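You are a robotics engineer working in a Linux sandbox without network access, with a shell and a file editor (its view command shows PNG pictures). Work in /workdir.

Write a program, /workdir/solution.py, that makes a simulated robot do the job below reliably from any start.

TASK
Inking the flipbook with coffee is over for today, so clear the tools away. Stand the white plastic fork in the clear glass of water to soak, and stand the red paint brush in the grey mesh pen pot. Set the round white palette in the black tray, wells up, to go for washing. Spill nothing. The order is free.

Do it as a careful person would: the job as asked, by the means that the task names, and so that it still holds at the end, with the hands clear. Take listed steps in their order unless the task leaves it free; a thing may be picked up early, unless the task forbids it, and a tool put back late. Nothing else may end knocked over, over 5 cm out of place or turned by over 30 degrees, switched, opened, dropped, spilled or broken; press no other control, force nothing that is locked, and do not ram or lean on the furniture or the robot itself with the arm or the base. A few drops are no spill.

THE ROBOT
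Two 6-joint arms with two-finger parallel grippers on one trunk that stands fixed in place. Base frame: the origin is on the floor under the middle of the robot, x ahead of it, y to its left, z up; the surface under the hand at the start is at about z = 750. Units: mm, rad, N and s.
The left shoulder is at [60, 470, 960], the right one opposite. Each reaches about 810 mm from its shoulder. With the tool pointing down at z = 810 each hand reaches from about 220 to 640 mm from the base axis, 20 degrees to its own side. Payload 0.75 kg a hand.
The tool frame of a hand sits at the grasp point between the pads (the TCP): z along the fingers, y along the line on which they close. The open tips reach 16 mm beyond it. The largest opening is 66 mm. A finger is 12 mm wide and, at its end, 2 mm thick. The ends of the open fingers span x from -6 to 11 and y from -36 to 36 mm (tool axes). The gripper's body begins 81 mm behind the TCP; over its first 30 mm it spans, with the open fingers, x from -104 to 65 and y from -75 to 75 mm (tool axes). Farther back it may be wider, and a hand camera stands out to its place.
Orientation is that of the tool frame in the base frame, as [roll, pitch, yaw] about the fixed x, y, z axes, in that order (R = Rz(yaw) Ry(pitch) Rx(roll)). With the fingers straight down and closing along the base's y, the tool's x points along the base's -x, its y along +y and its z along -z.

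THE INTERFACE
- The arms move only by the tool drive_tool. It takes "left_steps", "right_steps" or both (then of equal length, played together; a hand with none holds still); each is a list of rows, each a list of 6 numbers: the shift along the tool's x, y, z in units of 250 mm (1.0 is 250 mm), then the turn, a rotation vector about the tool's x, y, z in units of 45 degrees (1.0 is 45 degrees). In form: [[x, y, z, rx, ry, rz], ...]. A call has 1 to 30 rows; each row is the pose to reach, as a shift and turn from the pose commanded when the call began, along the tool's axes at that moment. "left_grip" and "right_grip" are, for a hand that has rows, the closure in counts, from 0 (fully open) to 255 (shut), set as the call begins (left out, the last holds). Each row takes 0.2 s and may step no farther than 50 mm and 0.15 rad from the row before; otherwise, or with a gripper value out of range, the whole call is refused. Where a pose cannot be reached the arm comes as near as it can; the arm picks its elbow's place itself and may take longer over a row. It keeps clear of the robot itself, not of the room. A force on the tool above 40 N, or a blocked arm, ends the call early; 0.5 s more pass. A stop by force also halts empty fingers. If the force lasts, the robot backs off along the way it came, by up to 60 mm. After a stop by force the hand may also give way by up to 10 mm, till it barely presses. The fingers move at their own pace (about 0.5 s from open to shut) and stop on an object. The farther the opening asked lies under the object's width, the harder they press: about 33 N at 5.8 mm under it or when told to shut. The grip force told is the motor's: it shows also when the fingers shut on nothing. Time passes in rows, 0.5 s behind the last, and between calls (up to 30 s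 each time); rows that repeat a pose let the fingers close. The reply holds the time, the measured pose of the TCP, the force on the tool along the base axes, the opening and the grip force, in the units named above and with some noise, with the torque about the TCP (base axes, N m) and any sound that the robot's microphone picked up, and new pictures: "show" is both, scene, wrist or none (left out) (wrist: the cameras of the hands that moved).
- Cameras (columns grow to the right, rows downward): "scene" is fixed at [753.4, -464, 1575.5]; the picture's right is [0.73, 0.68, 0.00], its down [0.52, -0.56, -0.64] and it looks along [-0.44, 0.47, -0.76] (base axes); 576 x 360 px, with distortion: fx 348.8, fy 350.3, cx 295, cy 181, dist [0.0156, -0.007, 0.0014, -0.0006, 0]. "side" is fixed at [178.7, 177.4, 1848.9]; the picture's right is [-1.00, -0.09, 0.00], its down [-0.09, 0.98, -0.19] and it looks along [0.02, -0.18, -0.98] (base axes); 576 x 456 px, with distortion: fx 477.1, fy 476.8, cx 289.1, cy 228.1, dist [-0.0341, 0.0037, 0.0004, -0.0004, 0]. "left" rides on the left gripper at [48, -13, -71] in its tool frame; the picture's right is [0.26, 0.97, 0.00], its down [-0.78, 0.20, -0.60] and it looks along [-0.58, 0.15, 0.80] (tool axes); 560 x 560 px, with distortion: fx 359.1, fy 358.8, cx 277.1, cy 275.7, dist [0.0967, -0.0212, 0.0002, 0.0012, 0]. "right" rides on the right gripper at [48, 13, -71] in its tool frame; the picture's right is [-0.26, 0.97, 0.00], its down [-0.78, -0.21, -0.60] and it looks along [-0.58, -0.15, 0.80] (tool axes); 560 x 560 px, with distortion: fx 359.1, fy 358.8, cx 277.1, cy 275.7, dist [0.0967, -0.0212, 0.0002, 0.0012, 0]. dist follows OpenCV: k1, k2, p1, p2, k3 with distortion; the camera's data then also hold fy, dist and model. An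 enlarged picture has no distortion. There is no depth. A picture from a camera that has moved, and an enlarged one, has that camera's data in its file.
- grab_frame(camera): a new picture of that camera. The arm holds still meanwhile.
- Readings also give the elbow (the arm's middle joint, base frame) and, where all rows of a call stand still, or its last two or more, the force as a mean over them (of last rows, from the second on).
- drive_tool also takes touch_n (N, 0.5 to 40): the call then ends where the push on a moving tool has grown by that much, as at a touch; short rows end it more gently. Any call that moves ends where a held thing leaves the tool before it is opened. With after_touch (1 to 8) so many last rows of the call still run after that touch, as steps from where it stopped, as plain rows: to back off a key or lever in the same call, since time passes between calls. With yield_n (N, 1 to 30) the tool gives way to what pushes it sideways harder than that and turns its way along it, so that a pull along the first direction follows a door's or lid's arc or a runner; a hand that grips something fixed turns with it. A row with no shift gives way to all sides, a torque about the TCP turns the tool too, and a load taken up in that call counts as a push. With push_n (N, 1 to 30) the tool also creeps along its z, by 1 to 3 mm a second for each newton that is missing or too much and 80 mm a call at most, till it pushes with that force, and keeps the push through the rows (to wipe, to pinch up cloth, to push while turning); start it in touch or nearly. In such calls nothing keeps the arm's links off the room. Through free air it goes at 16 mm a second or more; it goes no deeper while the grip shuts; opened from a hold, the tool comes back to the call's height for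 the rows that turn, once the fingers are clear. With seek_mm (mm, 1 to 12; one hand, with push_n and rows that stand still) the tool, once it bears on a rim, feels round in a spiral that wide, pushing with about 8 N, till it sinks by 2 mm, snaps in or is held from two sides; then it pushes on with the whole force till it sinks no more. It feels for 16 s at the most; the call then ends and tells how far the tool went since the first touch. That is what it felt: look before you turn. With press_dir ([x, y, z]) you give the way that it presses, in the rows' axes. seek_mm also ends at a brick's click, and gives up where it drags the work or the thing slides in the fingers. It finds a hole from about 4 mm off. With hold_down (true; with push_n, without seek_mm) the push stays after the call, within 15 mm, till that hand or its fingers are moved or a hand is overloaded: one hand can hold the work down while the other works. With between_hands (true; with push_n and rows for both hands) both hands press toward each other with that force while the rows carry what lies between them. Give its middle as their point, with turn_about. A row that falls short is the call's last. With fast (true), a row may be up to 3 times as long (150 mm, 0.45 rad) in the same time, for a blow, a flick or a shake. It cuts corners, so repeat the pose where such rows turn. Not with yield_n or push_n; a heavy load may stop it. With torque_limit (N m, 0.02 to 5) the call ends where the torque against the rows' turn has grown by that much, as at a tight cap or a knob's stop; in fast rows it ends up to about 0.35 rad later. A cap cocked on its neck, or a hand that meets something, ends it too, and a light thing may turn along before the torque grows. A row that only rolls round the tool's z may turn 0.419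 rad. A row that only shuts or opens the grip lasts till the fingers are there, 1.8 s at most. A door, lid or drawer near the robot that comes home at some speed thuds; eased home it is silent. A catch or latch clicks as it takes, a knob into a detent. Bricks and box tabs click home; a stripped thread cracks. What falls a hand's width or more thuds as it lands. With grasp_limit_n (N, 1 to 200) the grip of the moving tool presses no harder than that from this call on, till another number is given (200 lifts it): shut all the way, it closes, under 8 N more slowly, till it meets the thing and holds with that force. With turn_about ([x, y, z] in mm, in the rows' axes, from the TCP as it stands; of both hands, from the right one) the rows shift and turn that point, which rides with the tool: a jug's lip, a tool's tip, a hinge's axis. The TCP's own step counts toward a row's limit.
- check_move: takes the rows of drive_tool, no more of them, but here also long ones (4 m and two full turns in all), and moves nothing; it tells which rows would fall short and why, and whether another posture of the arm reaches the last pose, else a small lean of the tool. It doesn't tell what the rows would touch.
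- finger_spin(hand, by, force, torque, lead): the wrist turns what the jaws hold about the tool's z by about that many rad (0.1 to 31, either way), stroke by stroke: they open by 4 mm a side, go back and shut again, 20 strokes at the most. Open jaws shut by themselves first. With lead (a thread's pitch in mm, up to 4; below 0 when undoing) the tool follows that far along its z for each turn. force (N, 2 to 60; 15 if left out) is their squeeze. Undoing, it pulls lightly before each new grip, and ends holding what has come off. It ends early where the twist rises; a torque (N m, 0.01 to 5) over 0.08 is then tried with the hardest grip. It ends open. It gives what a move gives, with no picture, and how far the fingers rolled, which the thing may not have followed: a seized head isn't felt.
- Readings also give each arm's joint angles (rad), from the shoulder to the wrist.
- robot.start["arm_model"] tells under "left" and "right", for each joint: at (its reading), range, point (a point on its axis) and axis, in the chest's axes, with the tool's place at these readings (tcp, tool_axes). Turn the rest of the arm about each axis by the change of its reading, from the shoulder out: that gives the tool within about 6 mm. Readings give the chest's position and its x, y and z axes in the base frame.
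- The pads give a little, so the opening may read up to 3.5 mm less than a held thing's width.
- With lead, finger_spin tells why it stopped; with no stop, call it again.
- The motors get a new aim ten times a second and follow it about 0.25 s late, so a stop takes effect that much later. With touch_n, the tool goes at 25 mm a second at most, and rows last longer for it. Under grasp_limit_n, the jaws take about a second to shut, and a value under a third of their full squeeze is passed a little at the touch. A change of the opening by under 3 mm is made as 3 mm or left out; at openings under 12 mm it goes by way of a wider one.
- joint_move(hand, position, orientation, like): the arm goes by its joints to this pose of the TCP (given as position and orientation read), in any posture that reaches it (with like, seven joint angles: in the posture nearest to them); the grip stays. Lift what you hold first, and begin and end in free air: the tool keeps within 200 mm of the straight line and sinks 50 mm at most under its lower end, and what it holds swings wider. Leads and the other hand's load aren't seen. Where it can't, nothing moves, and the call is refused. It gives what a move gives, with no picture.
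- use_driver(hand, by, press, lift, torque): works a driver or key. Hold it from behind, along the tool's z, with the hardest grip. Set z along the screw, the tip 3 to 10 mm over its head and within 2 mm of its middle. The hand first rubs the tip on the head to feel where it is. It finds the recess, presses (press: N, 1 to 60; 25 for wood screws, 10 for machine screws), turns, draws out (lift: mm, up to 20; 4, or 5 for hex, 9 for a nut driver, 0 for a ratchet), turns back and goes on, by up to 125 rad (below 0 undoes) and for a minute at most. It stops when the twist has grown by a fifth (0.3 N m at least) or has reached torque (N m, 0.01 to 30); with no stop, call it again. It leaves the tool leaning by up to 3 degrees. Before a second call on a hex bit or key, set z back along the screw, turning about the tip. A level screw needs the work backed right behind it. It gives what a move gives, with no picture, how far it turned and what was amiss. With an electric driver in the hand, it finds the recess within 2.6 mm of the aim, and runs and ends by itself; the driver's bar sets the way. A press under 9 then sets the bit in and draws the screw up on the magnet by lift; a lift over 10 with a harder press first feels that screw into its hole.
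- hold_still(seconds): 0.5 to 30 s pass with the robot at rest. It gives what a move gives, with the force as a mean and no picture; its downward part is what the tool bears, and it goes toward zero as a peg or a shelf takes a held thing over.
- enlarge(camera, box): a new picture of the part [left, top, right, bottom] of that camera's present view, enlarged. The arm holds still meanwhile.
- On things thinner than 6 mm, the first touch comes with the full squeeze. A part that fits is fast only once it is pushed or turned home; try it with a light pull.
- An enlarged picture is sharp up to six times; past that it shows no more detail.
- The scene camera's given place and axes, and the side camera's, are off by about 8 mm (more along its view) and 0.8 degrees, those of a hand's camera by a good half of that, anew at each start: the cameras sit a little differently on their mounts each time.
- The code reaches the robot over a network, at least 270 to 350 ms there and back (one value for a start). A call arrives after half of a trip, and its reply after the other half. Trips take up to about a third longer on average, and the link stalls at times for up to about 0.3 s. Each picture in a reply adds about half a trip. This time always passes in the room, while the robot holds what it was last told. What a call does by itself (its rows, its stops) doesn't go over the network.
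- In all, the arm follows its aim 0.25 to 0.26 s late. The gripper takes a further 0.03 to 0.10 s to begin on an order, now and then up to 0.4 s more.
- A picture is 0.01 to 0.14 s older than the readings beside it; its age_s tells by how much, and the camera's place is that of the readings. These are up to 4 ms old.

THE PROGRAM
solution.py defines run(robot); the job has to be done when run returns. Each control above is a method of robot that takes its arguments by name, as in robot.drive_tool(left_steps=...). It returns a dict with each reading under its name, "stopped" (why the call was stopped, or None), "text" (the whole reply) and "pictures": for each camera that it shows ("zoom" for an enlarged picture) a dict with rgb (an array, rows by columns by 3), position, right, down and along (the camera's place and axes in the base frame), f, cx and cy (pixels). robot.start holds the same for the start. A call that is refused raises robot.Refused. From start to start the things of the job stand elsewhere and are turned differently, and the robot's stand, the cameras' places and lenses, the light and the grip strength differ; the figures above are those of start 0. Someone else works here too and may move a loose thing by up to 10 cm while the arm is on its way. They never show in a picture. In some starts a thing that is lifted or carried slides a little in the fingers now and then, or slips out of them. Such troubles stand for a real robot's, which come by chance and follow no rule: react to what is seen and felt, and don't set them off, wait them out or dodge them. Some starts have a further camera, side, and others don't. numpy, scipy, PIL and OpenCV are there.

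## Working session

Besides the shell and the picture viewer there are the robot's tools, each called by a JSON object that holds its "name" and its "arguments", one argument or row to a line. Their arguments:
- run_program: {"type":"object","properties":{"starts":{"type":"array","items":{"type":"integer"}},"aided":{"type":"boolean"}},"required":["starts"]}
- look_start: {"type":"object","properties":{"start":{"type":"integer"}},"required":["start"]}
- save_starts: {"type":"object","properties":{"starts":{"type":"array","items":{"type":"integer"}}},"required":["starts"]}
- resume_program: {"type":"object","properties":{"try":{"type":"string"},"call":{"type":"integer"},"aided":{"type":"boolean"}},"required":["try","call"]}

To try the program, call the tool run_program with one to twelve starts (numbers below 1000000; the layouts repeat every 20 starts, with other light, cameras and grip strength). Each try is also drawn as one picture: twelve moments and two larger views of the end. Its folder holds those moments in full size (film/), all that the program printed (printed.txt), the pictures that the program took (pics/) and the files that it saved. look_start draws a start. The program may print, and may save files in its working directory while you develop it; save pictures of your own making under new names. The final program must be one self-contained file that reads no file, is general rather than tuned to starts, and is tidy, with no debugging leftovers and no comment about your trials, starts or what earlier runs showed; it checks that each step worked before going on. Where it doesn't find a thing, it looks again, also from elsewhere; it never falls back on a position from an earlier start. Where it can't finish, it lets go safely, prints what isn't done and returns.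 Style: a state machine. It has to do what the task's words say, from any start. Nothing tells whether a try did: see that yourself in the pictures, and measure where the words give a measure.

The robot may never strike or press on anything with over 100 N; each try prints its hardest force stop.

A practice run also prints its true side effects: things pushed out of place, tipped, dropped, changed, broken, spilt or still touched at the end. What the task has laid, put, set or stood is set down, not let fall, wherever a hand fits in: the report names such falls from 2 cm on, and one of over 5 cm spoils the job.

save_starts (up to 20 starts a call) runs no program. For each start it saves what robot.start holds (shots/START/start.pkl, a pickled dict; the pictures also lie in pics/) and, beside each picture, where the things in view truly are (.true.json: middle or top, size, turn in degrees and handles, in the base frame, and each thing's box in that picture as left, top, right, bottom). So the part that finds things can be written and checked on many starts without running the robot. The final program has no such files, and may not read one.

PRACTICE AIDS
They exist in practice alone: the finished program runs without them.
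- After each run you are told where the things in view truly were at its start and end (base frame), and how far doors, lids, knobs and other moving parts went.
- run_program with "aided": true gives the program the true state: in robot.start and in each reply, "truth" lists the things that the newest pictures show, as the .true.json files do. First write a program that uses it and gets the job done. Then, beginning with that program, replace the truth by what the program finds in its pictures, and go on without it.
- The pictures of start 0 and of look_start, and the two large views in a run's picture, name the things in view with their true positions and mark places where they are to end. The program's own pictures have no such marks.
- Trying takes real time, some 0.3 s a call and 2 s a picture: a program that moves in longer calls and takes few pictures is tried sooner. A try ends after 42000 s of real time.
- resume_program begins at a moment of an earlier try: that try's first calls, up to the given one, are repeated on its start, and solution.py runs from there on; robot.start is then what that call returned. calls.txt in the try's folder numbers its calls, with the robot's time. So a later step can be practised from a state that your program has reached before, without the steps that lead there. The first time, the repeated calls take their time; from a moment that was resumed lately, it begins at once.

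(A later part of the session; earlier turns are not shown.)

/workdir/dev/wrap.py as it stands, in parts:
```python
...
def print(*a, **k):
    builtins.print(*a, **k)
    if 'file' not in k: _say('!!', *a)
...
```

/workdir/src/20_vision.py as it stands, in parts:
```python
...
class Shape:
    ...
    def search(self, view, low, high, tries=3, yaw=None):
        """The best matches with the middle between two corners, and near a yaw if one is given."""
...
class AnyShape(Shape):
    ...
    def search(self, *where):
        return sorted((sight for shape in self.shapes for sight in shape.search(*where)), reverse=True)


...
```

{"name": "run_program", "arguments": {
  "starts": [200,201,202,203,204,206,207,208,209,210,211,215],
  "aided": true
}}

```text
start 200: the program ran to its end; ended at 756 s after 294 calls; force stops 0; side effects: none; picture: runs/024_start200/film.png
truly, at the start (base frame, mm): stained plastic fork middle [429.0, -185.0, 756.0], turned -94.0 degrees; rinsing glass middle [343.0, 46.0, 796.0], turned -55.0 degrees; paint palette middle [579.0, -25.0, 757.0], turned 91.0 degrees; card tray top [370.0, 260.0, 754.0], turned -90.0 degrees; paint brush middle [481.0, -248.0, 754.0], turned -81.0 degrees; pen pot middle [231.0, -105.0, 799.0], turned -78.0 degrees; card tray middle [370.0, 260.0, 782.0], turned -90.0 degrees; finished card middle [606.0, 237.0, 750.0], its own corners [[557.0, 313.0, 750.0], [558.0, 161.0, 750.0], [655.0, 161.0, 750.0], [653.0, 314.0, 750.0]], 100% lying open; small coffee jug middle [560.0, -210.0, 790.0], turned -65.0 degrees
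truly, at the end (base frame, mm): stained plastic fork middle [361.0, 50.0, 821.0], turned 18.0 degrees; rinsing glass middle [343.0, 46.0, 796.0], turned -55.0 degrees; paint palette middle [347.0, 262.0, 761.0], turned 47.0 degrees; card tray top [370.0, 260.0, 754.0], turned -90.0 degrees; paint brush middle [212.0, -100.0, 830.0], turned -20.0 degrees; pen pot middle [231.0, -105.0, 799.0], turned -78.0 degrees; pencil middle [350.0, 612.0, 754.0], turned -90.0 degrees; card tray middle [370.0, 260.0, 783.0], turned -90.0 degrees; half-inked card middle [520.0, 500.0, 759.0], its own corners [[472.0, 576.0, 759.0], [472.0, 424.0, 759.0], [568.0, 424.0, 759.0], [568.0, 576.0, 759.0]], 100% lying open; paper napkin middle [470.0, -350.0, 750.0], its own corners [[393.0, -300.0, 750.0], [420.0, -427.0, 750.0], [547.0, -400.0, 751.0], [520.0, -273.0, 751.0]], 100% lying open; light pad middle [525.0, 520.0, 754.0], turned -90.0 degrees; eraser middle [470.0, 690.0, 755.0], turned -20.0 degrees; wrapped pack of cards middle [560.0, -490.0, 762.0], turned -10.0 degrees
truly, parts that move: light pad power key slides from 0 (shut) to 2 (open) mm: -0 at the start, -0 to -0 on the way, -0 at the end; desk fan vanes turns from 0 (shut) to 180 (open) degrees: 0 at the start, 0 to 0 on the way, 0 at the end; desk fan speed dial turns from 0 (shut) to 120 (open) degrees: 0 at the start, 0 to 0 on the way, 0 at the end; key lamp switch turns from -8 (shut) to 8 (open) degrees: 8 at the start, 8 to 8 on the way, 8 at the end; dial turns from 0 (shut) to 355 (open) degrees: 0 at the start, 0 to 0 on the way, 0 at the end
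In 'grasp': the right arm stopped: stopped in row 8 (right hand): the held thing left the tool; the commanded pose is now the measured one.
The fork is in the glass.
The brush is in the pot.
The palette is in the tray.

start 201: the program ran to its end; ended at 565 s after 212 calls; force stops 0; side effects: none; picture: runs/024_start201/film.png
truly, at the start (base frame, mm): stained plastic fork middle [445.0, -107.0, 756.0], turned 101.0 degrees; rinsing glass middle [339.0, -135.0, 796.0], turned -80.0 degrees; paint palette middle [590.0, -55.0, 757.0], turned -90.0 degrees; card tray top [370.0, 160.0, 754.0], turned -90.0 degrees; paint brush middle [598.0, -201.0, 753.0], turned 0.0 degrees; pen pot middle [259.0, -245.0, 799.0], turned -77.0 degrees; card tray middle [370.0, 160.0, 782.0], turned -90.0 degrees; small coffee jug middle [560.0, -310.0, 790.0], turned -65.0 degrees; paper napkin middle [470.0, -450.0, 750.0], its own corners [[393.0, -400.0, 750.0], [420.0, -527.0, 750.0], [547.0, -500.0, 751.0], [520.0, -373.0, 751.0]], 100% lying open; finished card middle [606.0, 137.0, 750.0], its own corners [[557.0, 213.0, 750.0], [558.0, 61.0, 750.0], [655.0, 61.0, 750.0], [653.0, 214.0, 750.0]], 100% lying open; wrapped pack of cards middle [560.0, -590.0, 762.0], turned -10.0 degrees; desk fan vanes middle [753.0, -558.0, 1015.0], turned to 0.0 degrees (shut 0.0, open 180.0); light pad power key middle [603.0, 317.0, 759.0], slid to -0.0 (shut 0.0, open 2.0)
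truly, at the end (base frame, mm): stained plastic fork middle [326.0, -122.0, 820.0], turned 130.0 degrees; rinsing glass middle [339.0, -135.0, 796.0], turned -80.0 degrees; paint palette middle [347.0, 148.0, 761.0], turned -60.0 degrees; card tray top [370.0, 160.0, 754.0], turned -90.0 degrees; paint brush middle [240.0, -241.0, 830.0], turned -24.0 degrees; pen pot middle [259.0, -245.0, 799.0], turned -77.0 degrees; pencil middle [350.0, 512.0, 754.0], turned -90.0 degrees; paper napkin middle [470.0, -450.0, 750.0], its own corners [[393.0, -400.0, 750.0], [420.0, -527.0, 750.0], [547.0, -500.0, 751.0], [520.0, -373.0, 751.0]], 100% lying open; eraser middle [470.0, 590.0, 755.0], turned -20.0 degrees; half-inked card middle [520.0, 400.0, 759.0], its own corners [[472.0, 476.0, 759.0], [472.0, 324.0, 759.0], [568.0, 324.0, 759.0], [568.0, 476.0, 759.0]], 100% lying open; light pad middle [525.0, 420.0, 754.0], turned -90.0 degrees
truly, parts that move: desk fan vanes turns from 0 (shut) to 180 (open) degrees: 0 at the start, 0 to 0 on the way, 0 at the end; light pad power key slides from 0 (shut) to 2 (open) mm: -0 at the start, -0 to -0 on the way, -0 at the end; key lamp switch turns from -8 (shut) to 8 (open) degrees: 8 at the start, 8 to 8 on the way, 8 at the end; dial turns from 0 (shut) to 355 (open) degrees: 0 at the start, 0 to 0 on the way, 0 at the end; lens flap turns from 0 (shut) to 150 (open) degrees: 0 at the start, 0 to 0 on the way, 0 at the end; desk fan speed dial turns from 0 (shut) to 120 (open) degrees: 0 at the start, 0 to 0 on the way, 0 at the end
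The fork is in the glass.
The brush is in the pot.
The palette is in the tray.

start 202: the program ran to its end; ended at 596 s after 215 calls; force stops 0; side effects: none; picture: runs/024_start202/film.png
truly, at the start (base frame, mm): stained plastic fork middle [492.0, 63.0, 756.0], turned 91.0 degrees; rinsing glass middle [327.0, 90.0, 796.0], turned 170.0 degrees; paint palette middle [640.0, 96.0, 757.0], turned -90.0 degrees; card tray top [420.0, 310.0, 754.0], turned -90.0 degrees; paint brush middle [450.0, -30.0, 753.0], turned 89.0 degrees; pen pot middle [325.0, -212.0, 799.0], turned -149.0 degrees; card tray middle [420.0, 310.0, 782.0], turned -90.0 degrees; small coffee jug middle [610.0, -160.0, 790.0], turned -65.0 degrees
truly, at the end (base frame, mm): stained plastic fork middle [327.0, 72.0, 820.0], turned -93.0 degrees; rinsing glass middle [327.0, 90.0, 796.0], turned 170.0 degrees; paint palette middle [473.0, 310.0, 761.0], turned -100.0 degrees; card tray top [420.0, 310.0, 754.0], turned -90.0 degrees; paint brush middle [335.0, -229.0, 830.0], turned 124.0 degrees; pen pot middle [325.0, -212.0, 799.0], turned -149.0 degrees; card tray middle [420.0, 310.0, 783.0], turned -90.0 degrees; pencil middle [400.0, 662.0, 754.0], turned -90.0 degrees
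truly, parts that move: desk fan vanes turns from 0 (shut) to 180 (open) degrees: 0 at the start, 0 to 0 on the way, 0 at the end; dial turns from 0 (shut) to 355 (open) degrees: 0 at the start, 0 to 0 on the way, 0 at the end; key lamp switch turns from -8 (shut) to 8 (open) degrees: 8 at the start, 8 to 8 on the way, 8 at the end; desk fan speed dial turns from 0 (shut) to 120 (open) degrees: 0 at the start, 0 to 0 on the way, 0 at the end; light pad power key slides from 0 (shut) to 2 (open) mm: -0 at the start, -0 to -0 on the way, -0 at the end
The fork is in the glass.
The brush is in the pot.
The palette is in the tray.

start 203: the program ran to its end; ended at 642 s after 218 calls; force stops 0; side effects: none; picture: runs/024_start203/film.png
truly, at the start (base frame, mm): stained plastic fork middle [428.0, -76.0, 756.0], turned -96.0 degrees; rinsing glass middle [420.0, 62.0, 796.0], turned 14.0 degrees; paint palette middle [590.0, 46.0, 757.0], turned -90.0 degrees; card tray top [370.0, 260.0, 754.0], turned -90.0 degrees; paint brush middle [445.0, -263.0, 754.0], turned -114.0 degrees; pen pot middle [290.0, -240.0, 799.0], turned -93.0 degrees; card tray middle [370.0, 260.0, 782.0], turned -90.0 degrees; finished card middle [606.0, 237.0, 750.0], its own corners [[557.0, 313.0, 750.0], [558.0, 161.0, 750.0], [655.0, 162.0, 750.0], [653.0, 314.0, 750.0]], 100% lying open; small coffee jug middle [560.0, -210.0, 790.0], turned -65.0 degrees
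truly, at the end (base frame, mm): stained plastic fork middle [437.0, 70.0, 820.0], turned 20.0 degrees; rinsing glass middle [420.0, 62.0, 796.0], turned 14.0 degrees; paint palette middle [419.0, 256.0, 761.0], turned -32.0 degrees; card tray top [370.0, 260.0, 754.0], turned -90.0 degrees; paint brush middle [283.0, -221.0, 831.0], turned -57.0 degrees; pen pot middle [290.0, -240.0, 799.0], turned -93.0 degrees; pencil middle [350.0, 612.0, 754.0], turned -90.0 degrees; card tray middle [370.0, 260.0, 783.0], turned -90.0 degrees; paper napkin middle [470.0, -350.0, 750.0], its own corners [[393.0, -300.0, 750.0], [420.0, -427.0, 750.0], [547.0, -400.0, 751.0], [520.0, -273.0, 751.0]], 100% lying open; half-inked card middle [520.0, 500.0, 759.0], its own corners [[472.0, 576.0, 759.0], [472.0, 424.0, 759.0], [568.0, 424.0, 759.0], [568.0, 576.0, 759.0]], 100% lying open; light pad middle [525.0, 520.0, 754.0], turned -90.0 degrees; wrapped pack of cards middle [560.0, -490.0, 762.0], turned -10.0 degrees; eraser middle [470.0, 690.0, 755.0], turned -20.0 degrees
truly, parts that move: light pad power key slides from 0 (shut) to 2 (open) mm: -0 at the start, -0 to -0 on the way, -0 at the end; desk fan vanes turns from 0 (shut) to 180 (open) degrees: 0 at the start, 0 to 0 on the way, 0 at the end; key lamp switch turns from -8 (shut) to 8 (open) degrees: 8 at the start, 8 to 8 on the way, 8 at the end; dial turns from 0 (shut) to 355 (open) degrees: 0 at the start, 0 to 0 on the way, 0 at the end; desk fan speed dial turns from 0 (shut) to 120 (open) degrees: 0 at the start, 0 to 0 on the way, 0 at the end
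In 'approach': the fork is not under the hand.
The fork is in the glass.
The brush is in the pot.
The palette is in the tray.

start 204: the program ran to its end; ended at 995 s after 368 calls; force stops 0; side effects: none; picture: runs/024_start204/film.png
truly, at the start (base frame, mm): stained plastic fork middle [430.0, -126.0, 756.0], turned -90.0 degrees; rinsing glass middle [327.0, -38.0, 796.0], turned 36.0 degrees; paint palette middle [553.0, -57.0, 757.0], turned -77.0 degrees; card tray top [370.0, 210.0, 754.0], turned -90.0 degrees; paint brush middle [470.0, -263.0, 753.0], turned -90.0 degrees; pen pot middle [261.0, -216.0, 799.0], turned 118.0 degrees; card tray middle [370.0, 210.0, 782.0], turned -90.0 degrees
truly, at the end (base frame, mm): stained plastic fork middle [342.0, -37.0, 822.0], turned 2.0 degrees; rinsing glass middle [327.0, -38.0, 796.0], turned 36.0 degrees; paint palette middle [425.0, 207.0, 761.0], turned -53.0 degrees; card tray top [370.0, 210.0, 754.0], turned -90.0 degrees; paint brush middle [246.0, -204.0, 830.0], turned -34.0 degrees; pen pot middle [261.0, -216.0, 799.0], turned 118.0 degrees; pencil middle [350.0, 562.0, 754.0], turned -90.0 degrees; paper napkin middle [470.0, -400.0, 750.0], its own corners [[393.0, -350.0, 750.0], [420.0, -477.0, 750.0], [547.0, -450.0, 751.0], [520.0, -323.0, 751.0]], 100% lying open; half-inked card middle [520.0, 450.0, 759.0], its own corners [[472.0, 526.0, 759.0], [472.0, 374.0, 759.0], [568.0, 374.0, 759.0], [568.0, 526.0, 759.0]], 100% lying open; eraser middle [470.0, 640.0, 755.0], turned -20.0 degrees; light pad middle [525.0, 470.0, 754.0], turned -90.0 degrees; card tray middle [370.0, 210.0, 783.0], turned -90.0 degrees; wrapped pack of cards middle [560.0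, -540.0, 762.0], turned -10.0 degrees
truly, parts that move: light pad power key slides from 0 (shut) to 2 (open) mm: -0 at the start, -0 to -0 on the way, -0 at the end; desk fan vanes turns from 0 (shut) to 180 (open) degrees: 0 at the start, 0 to 0 on the way, 0 at the end; key lamp switch turns from -8 (shut) to 8 (open) degrees: 8 at the start, 8 to 8 on the way, 8 at the end; dial turns from 0 (shut) to 355 (open) degrees: 0 at the start, 0 to 0 on the way, 0 at the end; desk fan speed dial turns from 0 (shut) to 120 (open) degrees: 0 at the start, 0 to 0 on the way, 0 at the end
The fork is not in the glass.
In 'carry_palette': the left arm stopped: stopped in row 4 (left hand): the held thing left the tool; the commanded pose is now the measured one.
The fork is in the glass.
The brush is in the pot.
The palette is in the tray.

start 206: the program ran to its end; ended at 680 s after 244 calls; force stops 0; side effects: none; picture: runs/024_start206/film.png
truly, at the start (base frame, mm): stained plastic fork middle [505.0, 40.0, 756.0], turned -86.0 degrees; rinsing glass middle [234.0, 107.0, 796.0], turned 107.0 degrees; paint palette middle [634.0, 79.0, 757.0], turned -82.0 degrees; card tray top [420.0, 310.0, 754.0], turned -90.0 degrees; paint brush middle [453.0, -104.0, 753.0], turned -102.0 degrees; pen pot middle [238.0, -35.0, 799.0], turned -170.0 degrees; card tray middle [420.0, 310.0, 782.0], turned -90.0 degrees; small coffee jug middle [610.0, -160.0, 790.0], turned -65.0 degrees; paper napkin middle [520.0, -300.0, 750.0], its own corners [[443.0, -250.0, 750.0], [470.0, -377.0, 750.0], [597.0, -350.0, 751.0], [570.0, -223.0, 751.0]], 100% lying open
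truly, at the end (base frame, mm): stained plastic fork middle [249.0, 116.0, 820.0], turned 26.0 degrees; rinsing glass middle [234.0, 107.0, 796.0], turned 107.0 degrees; paint palette middle [470.0, 306.0, 761.0], turned -94.0 degrees; card tray top [420.0, 310.0, 754.0], turned -90.0 degrees; paint brush middle [219.0, -29.0, 830.0], turned -29.0 degrees; pen pot middle [238.0, -35.0, 799.0], turned -170.0 degrees; card tray middle [420.0, 310.0, 783.0], turned -90.0 degrees; pencil middle [400.0, 662.0, 754.0], turned -90.0 degrees
truly, parts that move: desk fan vanes turns from 0 (shut) to 180 (open) degrees: 0 at the start, 0 to 0 on the way, 0 at the end; dial turns from 0 (shut) to 355 (open) degrees: 0 at the start, 0 to 0 on the way, 0 at the end; desk fan speed dial turns from 0 (shut) to 120 (open) degrees: 0 at the start, 0 to 0 on the way, 0 at the end; key lamp switch turns from -8 (shut) to 8 (open) degrees: 8 at the start, 8 to 8 on the way, 8 at the end; light pad power key slides from 0 (shut) to 2 (open) mm: -0 at the start, -0 to -0 on the way, -0 at the end; green clip tab turns from 0 (shut) to 32 (open) degrees: -0 at the start, -0 to -0 on the way, -0 at the end
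In 'carry_stick': the right arm stopped: stopped in row 7 (right hand): the held thing left the tool; the commanded pose is now the measured one.
The fork is in the glass.
The brush is in the pot.
The palette is in the tray.

start 207: the program ran to its end; ended at 599 s after 235 calls; force stops 0; side effects: none; picture: runs/024_start207/film.png
truly, at the start (base frame, mm): stained plastic fork middle [395.0, -7.0, 756.0], turned -95.0 degrees; rinsing glass middle [293.0, -52.0, 796.0], turned -131.0 degrees; paint palette middle [566.0, -34.0, 757.0], turned -164.0 degrees; card tray top [370.0, 260.0, 754.0], turned -90.0 degrees; paint brush middle [422.0, -270.0, 754.0], turned -83.0 degrees; pen pot middle [264.0, -168.0, 799.0], turned 80.0 degrees; card tray middle [370.0, 260.0, 782.0], turned -90.0 degrees; small coffee jug middle [560.0, -210.0, 790.0], turned -65.0 degrees; paper napkin middle [470.0, -350.0, 750.0], its own corners [[393.0, -300.0, 750.0], [420.0, -427.0, 750.0], [547.0, -400.0, 751.0], [520.0, -273.0, 751.0]], 100% lying open
truly, at the end (base frame, mm): stained plastic fork middle [310.0, -47.0, 820.0], turned 10.0 degrees; rinsing glass middle [293.0, -52.0, 796.0], turned -131.0 degrees; paint palette middle [394.0, 261.0, 761.0], turned -85.0 degrees; card tray top [370.0, 260.0, 754.0], turned -90.0 degrees; paint brush middle [244.0, -167.0, 830.0], turned -14.0 degrees; pen pot middle [264.0, -168.0, 799.0], turned 80.0 degrees; pencil middle [350.0, 612.0, 754.0], turned -90.0 degrees; card tray middle [370.0, 260.0, 783.0], turned -90.0 degrees; paper napkin middle [470.0, -350.0, 750.0], its own corners [[393.0, -300.0, 750.0], [420.0, -427.0, 750.0], [547.0, -400.0, 751.0], [520.0, -273.0, 751.0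]], 100% lying open; half-inked card middle [520.0, 500.0, 759.0], its own corners [[472.0, 576.0, 759.0], [472.0, 424.0, 759.0], [568.0, 424.0, 759.0], [568.0, 576.0, 759.0]], 100% lying open; light pad middle [525.0, 520.0, 754.0], turned -90.0 degrees; wrapped pack of cards middle [560.0, -490.0, 762.0], turned -10.0 degrees; eraser middle [470.0, 690.0, 755.0], turned -20.0 degrees
truly, parts that move: light pad power key slides from 0 (shut) to 2 (open) mm: -0 at the start, -0 to -0 on the way, -0 at the end; desk fan vanes turns from 0 (shut) to 180 (open) degrees: 0 at the start, 0 to 0 on the way, 0 at the end; desk fan speed dial turns from 0 (shut) to 120 (open) degrees: 0 at the start, 0 to 0 on the way, 0 at the end; key lamp switch turns from -8 (shut) to 8 (open) degrees: 8 at the start, 8 to 8 on the way, 8 at the end; dial turns from 0 (shut) to 355 (open) degrees: 0 at the start, 0 to 0 on the way, 0 at the end
The fork is in the glass.
The brush is in the pot.
The palette is in the tray.

start 208: the program ran to its end; ended at 569 s after 206 calls; force stops 0; side effects: none; picture: runs/024_start208/film.png
truly, at the start (base frame, mm): stained plastic fork middle [446.0, 7.0, 756.0], turned 101.0 degrees; rinsing glass middle [295.0, 30.0, 796.0], turned -130.0 degrees; paint palette middle [579.0, 25.0, 757.0], turned 98.0 degrees; card tray top [370.0, 260.0, 754.0], turned -90.0 degrees; paint brush middle [393.0, -239.0, 753.0], turned 172.0 degrees; pen pot middle [371.0, -146.0, 799.0], turned 107.0 degrees; card tray middle [370.0, 260.0, 782.0], turned -90.0 degrees; small coffee jug middle [560.0, -210.0, 790.0], turned -65.0 degrees
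truly, at the end (base frame, mm): stained plastic fork middle [279.0, 22.0, 820.0], turned -150.0 degrees; rinsing glass middle [295.0, 30.0, 796.0], turned -130.0 degrees; paint palette middle [418.0, 244.0, 761.0], turned 78.0 degrees; card tray top [370.0, 260.0, 754.0], turned -90.0 degrees; paint brush middle [385.0, -160.0, 831.0], turned 147.0 degrees; pen pot middle [371.0, -146.0, 799.0], turned 107.0 degrees; pencil middle [350.0, 612.0, 754.0], turned -90.0 degrees; card tray middle [370.0, 260.0, 783.0], turned -90.0 degrees; paper napkin middle [470.0, -350.0, 750.0], its own corners [[393.0, -300.0, 750.0], [420.0, -427.0, 750.0], [547.0, -400.0, 751.0], [520.0, -273.0, 751.0]], 100% lying open; half-inked card middle [520.0, 500.0, 759.0], its own corners [[472.0, 576.0, 759.0], [472.0, 424.0, 759.0], [568.0, 424.0, 759.0], [568.0, 576.0, 759.0]], 100% lying open; light pad middle [525.0, 520.0, 754.0], turned -90.0 degrees; wrapped pack of cards middle [560.0, -490.0, 762.0], turned -10.0 degrees; eraser middle [470.0, 690.0, 755.0], turned -20.0 degrees
truly, parts that move: light pad power key slides from 0 (shut) to 2 (open) mm: -0 at the start, -0 to -0 on the way, -0 at the end; desk fan vanes turns from 0 (shut) to 180 (open) degrees: 0 at the start, 0 to 0 on the way, 0 at the end; desk fan speed dial turns from 0 (shut) to 120 (open) degrees: 0 at the start, 0 to 0 on the way, 0 at the end; dial turns from 0 (shut) to 355 (open) degrees: 0 at the start, 0 to 0 on the way, 0 at the end
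The fork is in the glass.
The brush is in the pot.
The palette is in the tray.

start 209: the program ran to its end; ended at 603 s after 213 calls; force stops 0; side effects: none; picture: runs/024_start209/film.png
truly, at the start (base frame, mm): stained plastic fork middle [425.0, 33.0, 756.0], turned 93.0 degrees; rinsing glass middle [333.0, 10.0, 796.0], turned -71.0 degrees; paint palette middle [549.0, 15.0, 757.0], turned 89.0 degrees; card tray top [370.0, 260.0, 754.0], turned -90.0 degrees; paint brush middle [440.0, -276.0, 754.0], turned -127.0 degrees; pen pot middle [250.0, -194.0, 799.0], turned -61.0 degrees; card tray middle [370.0, 260.0, 782.0], turned -90.0 degrees; small coffee jug middle [560.0, -210.0, 790.0], turned -65.0 degrees; paper napkin middle [470.0, -350.0, 750.0], its own corners [[393.0, -300.0, 750.0], [420.0, -427.0, 750.0], [547.0, -400.0, 751.0], [520.0, -273.0, 751.0]], 100% lying open; finished card middle [606.0, 237.0, 750.0], its own corners [[557.0, 313.0, 750.0], [558.0, 161.0, 750.0], [655.0, 162.0, 750.0], [653.0, 314.0, 750.0]], 100% lying open
truly, at the end (base frame, mm): stained plastic fork middle [320.0, -3.0, 820.0], turned -130.0 degrees; rinsing glass middle [333.0, 10.0, 796.0], turned -71.0 degrees; paint palette middle [345.0, 263.0, 761.0], turned -116.0 degrees; card tray top [370.0, 260.0, 754.0], turned -90.0 degrees; paint brush middle [240.0, -177.0, 831.0], turned -50.0 degrees; pen pot middle [250.0, -194.0, 799.0], turned -61.0 degrees; pencil middle [350.0, 612.0, 754.0], turned -90.0 degrees; card tray middle [370.0, 260.0, 783.0], turned -90.0 degrees; half-inked card middle [520.0, 500.0, 759.0], its own corners [[472.0, 576.0, 759.0], [472.0, 424.0, 759.0], [568.0, 424.0, 759.0],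 [568.0, 576.0, 759.0]], 100% lying open; paper napkin middle [470.0, -350.0, 750.0], its own corners [[393.0, -300.0, 750.0], [420.0, -427.0, 750.0], [547.0, -400.0, 751.0], [520.0, -273.0, 751.0]], 100% lying open; light pad middle [525.0, 520.0, 754.0], turned -90.0 degrees; wrapped pack of cards middle [560.0, -490.0, 762.0], turned -10.0 degrees; eraser middle [470.0, 690.0, 755.0], turned -20.0 degrees
truly, parts that move: light pad power key slides from 0 (shut) to 2 (open) mm: -0 at the start, -0 to -0 on the way, -0 at the end; desk fan vanes turns from 0 (shut) to 180 (open) degrees: 0 at the start, 0 to 0 on the way, 0 at the end; dial turns from 0 (shut) to 355 (open) degrees: 0 at the start, 0 to 0 on the way, 0 at the end; desk fan speed dial turns from 0 (shut) to 120 (open) degrees: 0 at the start, 0 to 0 on the way, 0 at the end
The fork is in the glass.
The brush is in the pot.
The palette is in the tray.

start 210: the program ran to its end; ended at 891 s after 313 calls; force stops 0; side effects: none; picture: runs/024_start210/film.png
truly, at the start (base frame, mm): stained plastic fork middle [490.0, -34.0, 756.0], turned 79.0 degrees; rinsing glass middle [387.0, -30.0, 796.0], turned -53.0 degrees; paint palette middle [621.0, -91.0, 757.0], turned -92.0 degrees; card tray top [420.0, 210.0, 754.0], turned -90.0 degrees; paint brush middle [508.0, -282.0, 753.0], turned -89.0 degrees; pen pot middle [272.0, -264.0, 799.0], turned 141.0 degrees; card tray middle [420.0, 210.0, 782.0], turned -90.0 degrees; finished card middle [656.0, 187.0, 750.0], its own corners [[607.0, 263.0, 750.0], [608.0, 111.0, 750.0], [705.0, 111.0, 750.0], [703.0, 264.0, 750.0]], 100% lying open; small coffee jug middle [610.0, -260.0, 790.0], turned -65.0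 degrees
truly, at the end (base frame, mm): stained plastic fork middle [384.0, -13.0, 820.0], turned 99.0 degrees; rinsing glass middle [387.0, -30.0, 796.0], turned -53.0 degrees; paint palette middle [443.0, 212.0, 761.0], turned 86.0 degrees; card tray top [420.0, 210.0, 754.0], turned -90.0 degrees; paint brush middle [186.0, -302.0, 753.0], turned 78.0 degrees; pen pot middle [282.0, -268.0, 799.0], turned 137.0 degrees; pencil middle [400.0, 562.0, 754.0], turned -90.0 degrees; paper napkin middle [520.0, -400.0, 750.0], its own corners [[443.0, -350.0, 750.0], [470.0, -477.0, 750.0], [597.0, -450.0, 751.0], [570.0, -323.0, 751.0]], 100% lying open
truly, parts that move: desk fan vanes turns from 0 (shut) to 180 (open) degrees: 0 at the start, 0 to 0 on the way, 0 at the end; key lamp switch turns from -8 (shut) to 8 (open) degrees: 8 at the start, 8 to 8 on the way, 8 at the end; dial turns from 0 (shut) to 355 (open) degrees: 0 at the start, 0 to 0 on the way, 0 at the end; desk fan speed dial turns from 0 (shut) to 120 (open) degrees: 0 at the start, 0 to 0 on the way, 0 at the end; light pad power key slides from 0 (shut) to 2 (open) mm: -0 at the start, -0 to -0 on the way, -0 at the end
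The brush is not in the pot.
In 'grasp': the fork is not held well.
The fork is in the glass.
Not done: the brush is not in the pot.
The palette is in the tray.

start 211: the program ran to its end; ended at 562 s after 201 calls; force stops 0; side effects: none; picture: runs/024_start211/film.png
truly, at the start (base frame, mm): stained plastic fork middle [391.0, 34.0, 756.0], turned 89.0 degrees; rinsing glass middle [258.0, -65.0, 796.0], turned -6.0 degrees; paint palette middle [590.0, 46.0, 757.0], turned -90.0 degrees; card tray top [370.0, 260.0, 754.0], turned -90.0 degrees; paint brush middle [566.0, -76.0, 753.0], turned 8.0 degrees; pen pot middle [320.0, -187.0, 799.0], turned 121.0 degrees; card tray middle [370.0, 260.0, 782.0], turned -90.0 degrees; small coffee jug middle [560.0, -210.0, 790.0], turned -65.0 degrees; paper napkin middle [470.0, -350.0, 750.0], its own corners [[393.0, -300.0, 750.0], [420.0, -427.0, 750.0], [547.0, -400.0, 751.0], [520.0, -273.0, 751.0]], 100% lying open
truly, at the end (base frame, mm): stained plastic fork middle [248.0, -81.0, 821.0], turned -135.0 degrees; rinsing glass middle [258.0, -65.0, 796.0], turned -6.0 degrees; paint palette middle [419.0, 244.0, 761.0], turned -121.0 degrees; card tray top [370.0, 260.0, 754.0], turned -90.0 degrees; paint brush middle [329.0, -205.0, 830.0], turned 126.0 degrees; pen pot middle [320.0, -187.0, 799.0], turned 121.0 degrees; pencil middle [350.0, 612.0, 754.0], turned -90.0 degrees; card tray middle [370.0, 260.0, 783.0], turned -90.0 degrees; paper napkin middle [470.0, -350.0, 750.0], its own corners [[393.0, -300.0, 750.0], [420.0, -427.0, 750.0], [547.0, -400.0, 751.0], [520.0, -273.0, 751.0]], 100% lying open; half-inked card middle [520.0, 500.0, 759.0], its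 own corners [[472.0, 576.0, 759.0], [472.0, 424.0, 759.0], [568.0, 424.0, 759.0], [568.0, 576.0, 759.0]], 100% lying open; light pad middle [525.0, 520.0, 754.0], turned -90.0 degrees; wrapped pack of cards middle [560.0, -490.0, 762.0], turned -10.0 degrees; eraser middle [470.0, 690.0, 755.0], turned -20.0 degrees
truly, parts that move: light pad power key slides from 0 (shut) to 2 (open) mm: -0 at the start, -0 to -0 on the way, -0 at the end; desk fan vanes turns from 0 (shut) to 180 (open) degrees: 0 at the start, 0 to 0 on the way, 0 at the end; desk fan speed dial turns from 0 (shut) to 120 (open) degrees: 0 at the start, 0 to 0 on the way, 0 at the end; dial turns from 0 (shut) to 355 (open) degrees: 0 at the start, 0 to 0 on the way, 0 at the end
The fork is in the glass.
The brush is in the pot.
The palette is in the tray.

start 215: the program ran to its end; ended at 587 s after 214 calls; force stops 0; side effects: none; picture: runs/024_start215/film.png
truly, at the start (base frame, mm): stained plastic fork middle [404.0, 80.0, 756.0], turned -142.0 degrees; rinsing glass middle [246.0, 89.0, 796.0], turned 102.0 degrees; paint palette middle [592.0, 65.0, 757.0], turned 81.0 degrees; card tray top [370.0, 310.0, 754.0], turned -90.0 degrees; paint brush middle [382.0, -158.0, 753.0], turned -102.0 degrees; pen pot middle [266.0, -173.0, 799.0], turned -149.0 degrees; card tray middle [370.0, 310.0, 782.0], turned -90.0 degrees; small coffee jug middle [560.0, -160.0, 790.0], turned -65.0 degrees; paper napkin middle [470.0, -300.0, 750.0], its own corners [[393.0, -250.0, 750.0], [420.0, -377.0, 750.0], [547.0, -350.0, 751.0], [520.0, -223.0, 751.0]], 100% lying open; finished card middle [606.0, 287.0, 750.0], its own corners [[557.0, 363.0, 750.0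], [558.0, 211.0, 750.0], [655.0, 212.0, 750.0], [653.0, 364.0, 750.0]], 100% lying open
truly, at the end (base frame, mm): stained plastic fork middle [229.0, 83.0, 820.0], turned -161.0 degrees; rinsing glass middle [246.0, 89.0, 796.0], turned 102.0 degrees; paint palette middle [419.0, 295.0, 761.0], turned 60.0 degrees; card tray top [370.0, 310.0, 754.0], turned -90.0 degrees; paint brush middle [249.0, -164.0, 830.0], turned -35.0 degrees; pen pot middle [266.0, -174.0, 799.0], turned -149.0 degrees; card tray middle [370.0, 310.0, 783.0], turned -90.0 degrees; pencil middle [350.0, 662.0, 754.0], turned -90.0 degrees; half-inked card middle [520.0, 550.0, 759.0], its own corners [[472.0, 626.0, 759.0], [472.0, 474.0, 759.0], [568.0, 474.0, 759.0], [568.0, 626.0, 759.0]], 100% lying open; paper napkin middle [470.0, -300.0, 750.0], its own corners [[393.0, -250.0, 750.0], [420.0, -377.0, 750.0], [547.0, -350.0, 751.0], [520.0, -223.0, 751.0]], 100% lying open; light pad middle [525.0, 570.0, 754.0], turned -90.0 degrees; wrapped pack of cards middle [560.0, -440.0, 762.0], turned -10.0 degrees
truly, parts that move: light pad power key slides from 0 (shut) to 2 (open) mm: -0 at the start, -0 to -0 on the way, -0 at the end; desk fan vanes turns from 0 (shut) to 180 (open) degrees: 0 at the start, 0 to 0 on the way, 0 at the end; desk fan speed dial turns from 0 (shut) to 120 (open) degrees: 0 at the start, 0 to 0 on the way, 0 at the end; key lamp switch turns from -8 (shut) to 8 (open) degrees: 8 at the start, 8 to 8 on the way, 8 at the end; dial turns from 0 (shut) to 355 (open) degrees: 0 at the start, 0 to 0 on the way, 0 at the end
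In 'approach': the fork is not under the hand.
The fork is in the glass.
The brush is in the pot.
The palette is in the tray.
```

```bash
cd /workdir && awk '/GRASP brush/{p=1} p' runs/024_start210/log.txt | cut -c1-170 | head -75
```

```text
 299.1 #75 GRASP brush right cost 3.8 pitch 20 twist 0 relay False L124.0
 311.7 #84    touch dz 1.0 xy [ 0.2 -0.4] F [-7.3 -4.5 11.3]
 314.8 #86    shut w 5.8
 314.8 #86    inhand shut brush true-model [ 3.4  2.5 -0.9] tilt 1 model 0 yaw -90.0 age 0
 317.2 #87    inhand carry_stick brush true-model [ 3.6  2.7 -1.3] tilt 1 model 0 yaw -91.0 age 0
 317.2 #87 CARRY_STICK w 5.8
 333.0 #94    unmoved pot True pot(-6,-4) [('side', array([3., 0.]))]
 333.0 #94    inhand stand brush true-model [-10.2  15.7  -2.5] tilt 104 model 72 yaw 138.0 age 0
 333.0 #94 STAND w 5.5
 338.2 #98    unmoved pot True pot(-7,-3) []
 349.3 #105    touch dz None xy [-0.5 -0. ] F [-9.7 -2.1  4.7]
 350.5 #106    inhand release brush true-model [-10.2  15.9  -4.8] tilt 104 model 72 yaw 137.0 age 0
 354.8 #108    TRUTH brush [241.0, -249.0, 839.0] @352 -> [186.0, -302.0, 753.0] yaw 78.0 tilt 45
 354.8 #108 CHECK 
 361.3 #111    see ri pot(-5,-4)* unsure  cpu 1.7
 361.3 #111    standing brush None ([186.0, -302.0, 753.0], 45)
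 371.5 #114    see ri pot(-4,-3)* unsure  cpu 1.9
 371.5 #114    standing brush None ([186.0, -302.0, 753.0], 45)
 387.7 #117    see ri pot(-4,-5)* unsure  cpu 2.1
 387.7 #117    standing brush None ([186.0, -302.0, 753.0], 45)
 387.7 #117 !! The brush is not in the pot.
 387.7 #117 SEARCH brush
 409.3 #122    see le pal(-2,-3)* gla(-3,-2)* tra(-2,0)* for(-2,1/0)* unsure bru cpu 2.5
 409.3 #122 SEARCH brush
 409.3 #122 SURVEY 
 421.4 #132    see sc+si jug(-11,11) bru(-1,11/2) unsure jug,bru cpu 4.9
 436.1 #134    see ri pot(-4,-4)* bru(-3,-4/1)* unsure jug cpu 1.8
 436.1 #134 SEARCH jug
 448.1 #137    see ri jug(-9,8)* unsure  cpu 2.7
 448.1 #137 APPROACH fork right cost 4.0 pitch 36 twist 0 relay True L115.0
 470.0 #141    see ri gla(-5,-2)* for(-4,-4/0)* unsure  cpu 3.0
 482.2 #144    pin True [ 0.4 -0.1] for(-4,-4/0)
 487.5 #148    pin True [ 0.2 -0. ] for(-3,-4/0)
 487.5 #148 GRASP fork right cost 4.0 pitch 36 twist 0 relay True L115.0
 489.9 #149    TRUTH fork [490.0, -34.0, 756.0] @488 -> [496.0, -121.0, 756.0] yaw 80.0 tilt 0
 495.1 #153    touch dz 7.3 xy [2.2 2.5] F [-13.5  -8.   10.4]
 498.2 #155    shut w 0.0
 498.2 #155    inhand shut fork true-model [ 11.3 -81.7  -4. ] tilt 0 model 0 yaw 80.0 age 0
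 498.2 #155 !! In 'grasp': the fork is not held well.
 498.2 #155 RECOVER 
 502.1 #157 SEARCH fork
 512.7 #161    see ri gla(-5,-2)* for(-3,-3/1) unsure for cpu 17.7
 512.7 #161 SEARCH fork
 512.7 #161 SURVEY 
 541.1 #171    see sc+si bru(-7,-17/-1) unsure for,bru cpu 4.3
 559.9 #174    see ri pal(-3,-2)* jug(-10,10)* for(-4,-2/0)* unsure bru cpu 3.3
 559.9 #174 SEARCH brush
 573.8 #177    see ri pot(-3,-5)* bru(3,25/1)* unsure  cpu 4.9
 573.8 #177 APPROACH fork right cost 4.0 pitch -12 twist 0 relay False L130.0
 591.4 #180    see ri for(-5,-5/0)* unsure  cpu 3.5
 599.8 #183    pin True [ 0.6 -0.1] for(-4,-5/0)
 605.6 #187    pin True [-0.2  0. ] for(-5,-5/0)
 605.6 #187 GRASP fork right cost 4.0 pitch -12 twist 0 relay False L130.0
 616.2 #194    touch dz 1.4 xy [1.6 0.1] F [-23.6 -19.4  12.3]
 619.6 #196    shut w 11.5
 619.6 #196    inhand shut fork true-model [4.4 3.8 0.7] tilt 0 model 0 yaw 78.0 age 0
 622.0 #197    inhand carry_stick fork true-model [4.8 3.8 0.4] tilt 1 model 1 yaw 79.0 age 0
 622.0 #197 CARRY_STICK w 11.5
 637.5 #204    unmoved glass True gla(-5,-2) [('side', array([1., 0.]))]
 637.5 #204    inhand stand fork true-model [4.3 2.9 2.1] tilt 72 model 72 yaw 102.0 age 0
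 637.5 #204 STAND w 11.5
 642.8 #208    unmoved glass True gla(-5,-2) []
 653.6 #215    touch dz None xy [-0.1  1. ] F [-10.1  -6.4   9.7]
 654.8 #216    inhand release fork true-model [4.3 1.3 3.3] tilt 71 model 72 yaw 101.0 age 0
 659.0 #218 CHECK 
 667.6 #221    see ri pot(-5,-7)* gla(-5,-3)* unsure  cpu 2.7
 667.6 #221    standing fork [383.3 -21.5 819.1] ([384.0, -13.0, 820.0], 51)
 667.6 #221 APPROACH palette right cost 6.5 pitch -28 twist 240 relay True L
 675.6 #223    see ri pal(-3,-2)* jug(-11,10)* unsure  cpu 2.2
 682.4 #226    pin True [ 0. -1.] pal(-3,-3)
 687.4 #230    pin True [-2.  0.] pal(-5,-3)
 687.4 #230 GRASP palette right cost 6.5 pitch -28 twist 240 relay True L
 696.2 #236    touch dz 2.7 xy [3.1 1.2] F [12.   9.3  8.3]
 699.5 #238    shut w 41.0
 699.5 #238    inhand shut palette true-model [ 2.9  4.6 -0.4] tilt 0  yaw -92.0 age 0
```

```bash
cd /workdir && awk '/APPROACH fork/{p=1} p' runs/024_start204/log.txt | cut -c1-170 | head -48
```

```text
 312.3 #98 APPROACH fork right cost 0.9 pitch 4 twist 0 relay False L122.0
 322.1 #100    see ri gla(-5,-1)* for(-3,0/0)* unsure  cpu 1.9
 329.7 #103    pin True [0. 0.] for(-3,0/0)
 336.0 #108    pin True [0. 0.] for(-3,0/0)
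 336.0 #108 GRASP fork right cost 0.9 pitch 4 twist 0 relay False L122.0
 346.4 #115    touch dz 0.6 xy [2.8 1.7] F [ 7.8  5.9 16.6]
 349.5 #117    shut w 10.9
 349.5 #117    inhand shut fork true-model [ 2.3 -0.5  1.2] tilt 0 model 0 yaw -89.0 age 0
 351.9 #118    inhand carry_stick fork true-model [ 2.9 -0.9  1. ] tilt 1 model 0 yaw -89.0 age 0
 351.9 #118 CARRY_STICK w 10.9
 368.1 #125    unmoved glass True gla(-5,-1) [('side', array([ 3., -1.]))]
 368.1 #125    inhand stand fork true-model [-11.5  28.5   0.5] tilt 102 model 72 yaw -66.0 age 0
 368.1 #125 STAND w 10.5
 372.6 #128    unmoved glass True gla(-5,-1) [('side', array([ 3., -2.]))]
 382.9 #135    touch dz None xy [0.7 0.1] F [1.3 0.4 5. ]
 384.1 #136    inhand release fork true-model [-16.4  36.9   4.6] tilt 115 model 72 yaw -63.0 age 0
 388.4 #138 CHECK 
 394.5 #141    see ri pal(1,-4)* jug(-4,9)* gla(-2,-3)* unsure  cpu 1.3
 394.5 #141    standing fork None ([255.0, 9.0, 757.0], 126)
 417.2 #146    see le pot(-4,-5)* gla(-2,-5)* unsure  cpu 1.5
 417.2 #146    standing fork None ([255.0, 9.0, 757.0], 126)
 437.2 #150    see ri pot(-4,-4)* gla(-3,-3)* unsure  cpu 1.7
 437.2 #150    standing fork None ([255.0, 9.0, 757.0], 126)
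 437.2 #150 !! The fork is not in the glass.
 437.2 #150 SEARCH fork
 443.8 #152    see ri pal(-1,-5)* jug(-8,8)* gla(-2,-5)* unsure for cpu 11.6
 443.8 #152 SEARCH fork
 443.8 #152 SURVEY 
 465.1 #162    see sc+si for(0,-4/0) unsure for cpu 64.2
 508.8 #165    see le gla(-1,-6)* tra(4,-7)* for(-3,-5/-1)* unsure  cpu 1.9
 508.8 #165 APPROACH palette right cost 4.4 pitch -20 twist 170 relay True L
 533.9 #170    see ri pal(-2,-5)* unsure for cpu 14.6
 533.9 #170 SEARCH fork
 553.4 #172    see ri gla(0,-6)* for(-1,-4/0)* unsure  cpu 2.8
 553.4 #172 APPROACH palette right cost 4.4 pitch 22 twist 350 relay True L
 575.3 #176    see ri pal(-2,-5)* jug(-9,8)* unsure  cpu 3.5
 585.6 #179    pin True [0. 0.] pal(-2,-5)
 590.6 #183    pin True [0. 0.] pal(-2,-5)
 590.6 #183 GRASP palette right cost 4.4 pitch 22 twist 350 relay True L
 601.5 #191    touch dz 1.3 xy [2.2 2.4] F [-18.4 -17.    5.9]
 604.5 #193    shut w 41.1
 604.5 #193    inhand shut palette true-model [3.3 4.6 1.6] tilt 0  yaw -77.0 age 0
 606.9 #194    inhand lay_aside palette true-model [2.6 4.8 0.7] tilt 0  yaw -77.0 age 0
 606.9 #194 LAY_ASIDE w 41.1
 615.6 #197    inhand set_down palette true-model [2.7 3.8 0.9] tilt 1  yaw -57.0 age 0
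 615.6 #197 SET_DOWN w 41.1
 625.9 #205    touch dz -0.6 xy [1.5 2.4] F [-6.1 -5.2  9.7]
 631.2 #208 SEARCH palette
```

```bash
cd /workdir && cat > dev/piv.py <<'EOF'
import re,glob,sys
rows=[]
for f in sorted(glob.glob('runs/0[12]*/log.txt')):
    if int(f[5:8])<int(sys.argv[1]): continue
    cur=None
    for l in open(f):
        m=re.match(r'\s*([\d.]+) #\d+\s+inhand (\w+) (fork|brush) true-model \[(.*?)\] tilt (\d+) model (\d+)',l)
        if m:
            if m[2]=='shut': cur=[f[5:-8],m[3]]; rows.append(cur)
            if cur: cur.append((m[2][:5],float(m[1]),[round(float(x)) for x in m[4].split()],int(m[5])-int(m[6])))
        m=re.search(r'(STAND|SET_DOWN) w ([\d.]+)',l)
        if m and cur and len(cur)<7: cur.append(('w',float(m[2])))
n=0
for r in rows:
    e=[x for x in r[2:] if x[0]!='w']
    d=[max(abs(a-b) for a,b in zip(x[2],e[0][2])) for x in e]
    n+=any(x[0]=='stand' for x in e)
    if max(abs(x[3]) for x in e)>5 or max(d)>9: print(r[0],r[1],' | '.join('%s %.0fs %s %+d'%(x[0],x[1]-e[0][1],x[2],x[3]) for x in e),[x[1] for x in r[2:] if x[0]=='w'][:1])
print(len(rows),n)
EOF
python dev/piv.py 19
```

```text
019_start0 brush shut 0s [-4, -14, -1] +0 | carry 3s [-3, -14, -2] +0 | stand 16s [3, -2, -9] +1 | relea 29s [4, -3, -8] -4 [5.3]
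019_start4 fork shut 0s [3, 4, 1] +0 | carry 3s [4, 5, 1] +0 | relea 7s [-12, -4, -146] +175 []
019_start4 fork shut 0s [4, 2, 1] +175 | carry 3s [4, 3, 1] +172 | stand 15s [0, 5, 1] +55 | relea 30s [0, 3, 2] +56 [10.8]
019_start4 brush shut 0s [4, -4, 0] +1 | carry 3s [4, -3, 0] +1 | stand 20s [7, 3, -9] +0 | relea 36s [12, 0, -4] -11 [5.5]
019_start7 brush shut 0s [3, -8, -1] +0 | carry 3s [4, -8, -1] +0 | stand 17s [7, 0, -8] +0 | relea 32s [13, 0, -6] -11 [5.5]
019_start9 brush shut 0s [-8, -10, -1] +0 | carry 3s [-8, -11, -1] +0 | stand 21s [2, -5, -12] +1 | relea 36s [8, -9, -8] -11 [5.3]
020_start41 fork shut 0s [1, 2, 2] +0 | carry 3s [1, 2, 2] +1 | stand 17s [-17, 15, -6] +33 | relea 22s [-38, 45, -96] +110 [2.2]
020_start41 fork shut 0s [3, 2, 1] +174 | carry 3s [4, 2, 2] +174 | stand 16s [4, -1, -2] +56 | relea 30s [4, -2, 1] +57 [11.2]
022_start65 fork shut 0s [1, -1, 2] +0 | carry 2s [1, 0, 2] +0 | stand 16s [5, 0, 2] +6 | relea 28s [4, -1, 3] +6 [10.9]
023_start65 fork shut 0s [2, -2, 1] +1 | carry 2s [3, -2, 2] +1 | stand 15s [5, 0, -1] +6 | relea 28s [3, -1, 1] +6 [11.2]
023_start65 brush shut 0s [0, 2, -2] +0 | carry 2s [0, 3, -7] +12 | relea 5s [-13, 52, -168] +45 []
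023_start65 brush shut 0s [3, -3, 1] +46 | carry 2s [3, -1, -5] +45 | stand 18s [10, -2, 0] +13 | relea 32s [10, -5, -2] +14 [5.4]
023_start85 brush shut 0s [0, 3, -3] +0 | carry 2s [0, 3, -3] +1 | stand 17s [-9, 9, -6] +19 | relea 31s [-8, 10, -5] +19 [6.0]
024_start200 fork shut 0s [-2, -3, 1] +0 | relea 3s [-4, -7, -29] +0 []
024_start204 fork shut 0s [2, 0, 1] +0 | carry 2s [3, -1, 1] +1 | stand 19s [-12, 28, 0] +30 | relea 35s [-16, 37, 5] +43 [10.5]
024_start204 fork shut 0s [6, 6, 5] +91 | lay_a 2s [5, 7, 4] +91 | set_d 13s [7, 9, 7] +91 | relea 24s [7, 8, 6] +91 [3.1]
024_start204 fork shut 0s [5, 4, 2] +175 | carry 2s [4, 4, 2] +175 | stand 17s [-1, 5, 0] +41 | relea 33s [-1, 4, 2] +41 [11.1]
024_start206 fork shut 0s [2, 9, 1] +0 | carry 2s [3, 7, -9] +10 | relea 5s [-1, -14, -109] +0 []
024_start207 fork shut 0s [3, 2, 3] +6 | carry 2s [3, 2, 4] +5 | stand 16s [2, 1, 3] +0 | relea 32s [0, 1, 4] +0 [11.5]
024_start210 brush shut 0s [3, 2, -1] +1 | carry 2s [4, 3, -1] +1 | stand 18s [-10, 16, -2] +32 | relea 36s [-10, 16, -5] +32 [5.5]
113 98
```

```bash
cd /workdir && ls runs/024_start210/pics | grep png | tr '\n' ' ' | cut -c1-1500; echo; sed -n '88,100p' runs/024_start210/calls.txt | cut -c1-150; ls runs/024_start204/pics | grep png | tr '\n' ' ' | cut -c1-1500; cat dev/grid.py
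```

```text
000_left.png 000_right.png 000_scene.png 000_side.png 007_zoom.png 008_zoom.png 009_zoom.png 010_zoom.png 011_zoom.png 012_zoom.png 013_zoom.png 014_zoom.png 018_left.png 021_right.png 028_right.png 033_right.png 037_right.png 041_right.png 048_left.png 052_left.png 058_left.png 062_left.png 069_right.png 073_right.png 075_right.png 080_left.png 083_left.png 089_right.png 093_right.png 096_right.png 101_right.png 120_zoom.png 121_zoom.png 122_zoom.png 124_zoom.png 125_zoom.png 126_zoom.png 140_right.png 144_right.png 147_right.png 153_left.png 157_zoom.png 158_zoom.png 159_zoom.png 160_zoom.png 161_zoom.png 162_zoom.png 163_zoom.png 164_zoom.png 166_right.png 170_right.png 175_right.png 178_right.png 182_right.png 196_right.png 200_zoom.png 201_zoom.png 202_zoom.png 203_zoom.png 204_zoom.png 205_zoom.png 206_zoom.png 207_zoom.png 210_right.png 214_right.png 217_right.png 220_right.png 225_right.png 241_zoom.png 242_zoom.png 243_zoom.png 245_zoom.png 246_zoom.png 247_zoom.png 260_right.png 263_right.png 266_right.png 270_right.png 297_right.png 303_left.png 306_left.png 309_left.png 326_zoom.png 327_zoom.png 328_zoom.png 329_zoom.png 330_zoom.png 331_zoom.png 332_zoom.png 333_zoom.png 342_left.png 347_right.png 349_right.png 351_right.png 353_right.png 355_right.png 

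88 320.9 s drive_tool
89 327.7 s drive_tool
90 331.8 s drive_tool
91 333.0 s drive_tool
92 333.4 s enlarge
93 333.9 s enlarge
94 334.5 s enlarge
95 338.2 s drive_tool
96 338.6 s enlarge
97 339.1 s enlarge
98 339.8 s enlarge
99 341.5 s drive_tool
100 343.0 s drive_tool
000_left.png 000_right.png 000_scene.png 000_side.png 007_zoom.png 008_zoom.png 009_zoom.png 010_zoom.png 011_zoom.png 012_zoom.png 013_zoom.png 014_zoom.png 018_left.png 021_right.png 027_right.png 032_right.png 036_right.png 040_right.png 047_left.png 051_left.png 055_left.png 058_left.png 065_right.png 067_right.png 070_right.png 075_left.png 080_right.png 084_right.png 087_right.png 106_zoom.png 107_zoom.png 110_zoom.png 111_zoom.png 125_right.png 127_right.png 131_right.png 136_right.png 154_zoom.png 155_zoom.png 157_zoom.png 158_zoom.png 172_right.png 178_left.png 183_right.png 185_right.png 189_zoom.png 190_zoom.png 191_zoom.png 192_zoom.png 193_zoom.png 194_zoom.png 195_zoom.png 196_zoom.png 200_left.png 206_right.png 208_right.png 213_right.png 216_right.png 220_right.png 250_right.png 256_left.png 259_left.png 263_left.png 277_left.png 279_left.png 282_left.png 285_left.png 300_zoom.png 301_zoom.png 302_zoom.png 303_zoom.png 304_zoom.png 305_zoom.png 306_zoom.png 307_zoom.png 320_left.png 324_right.png 327_right.png 331_right.png 359_right.png 363_right.png 366_right.png 370_right.png 387_zoom.png 388_zoom.png 390_zoom.png 391_zoom.png 404_right.png 410_left.png 414_right.png 
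import sys,numpy as np,cv2,os
out=sys.argv[1]; cols=int(sys.argv[2]); sc=float(sys.argv[3])
ims=[]
for f in sys.argv[4:]:
    im=cv2.imread(f)
    if sc!=1: im=cv2.resize(im,None,fx=sc,fy=sc,interpolation=cv2.INTER_AREA)
    cv2.putText(im,os.path.basename(f)[:-4],(5,16),0,0.5,(0,255,0),1)
    ims.append(im)
H=max(i.shape[0] for i in ims);W=max(i.shape[1] for i in ims)
rows=(len(ims)+cols-1)//cols
M=np.zeros((H*rows,W*cols,3),np.uint8)
for k,im in enumerate(ims):
    M[k//cols*H:k//cols*H+im.shape[0],k%cols*W:k%cols*W+im.shape[1]]=im
cv2.imwrite(out,M)
```

```bash
cd /workdir && python dev/grid.py dev/g.png 3 0.9 runs/024_start210/pics/12[012]_zoom.png runs/024_start204/pics/15[45]_zoom.png runs/024_start210/pics/000_scene.png
```

```text
(no output)
```

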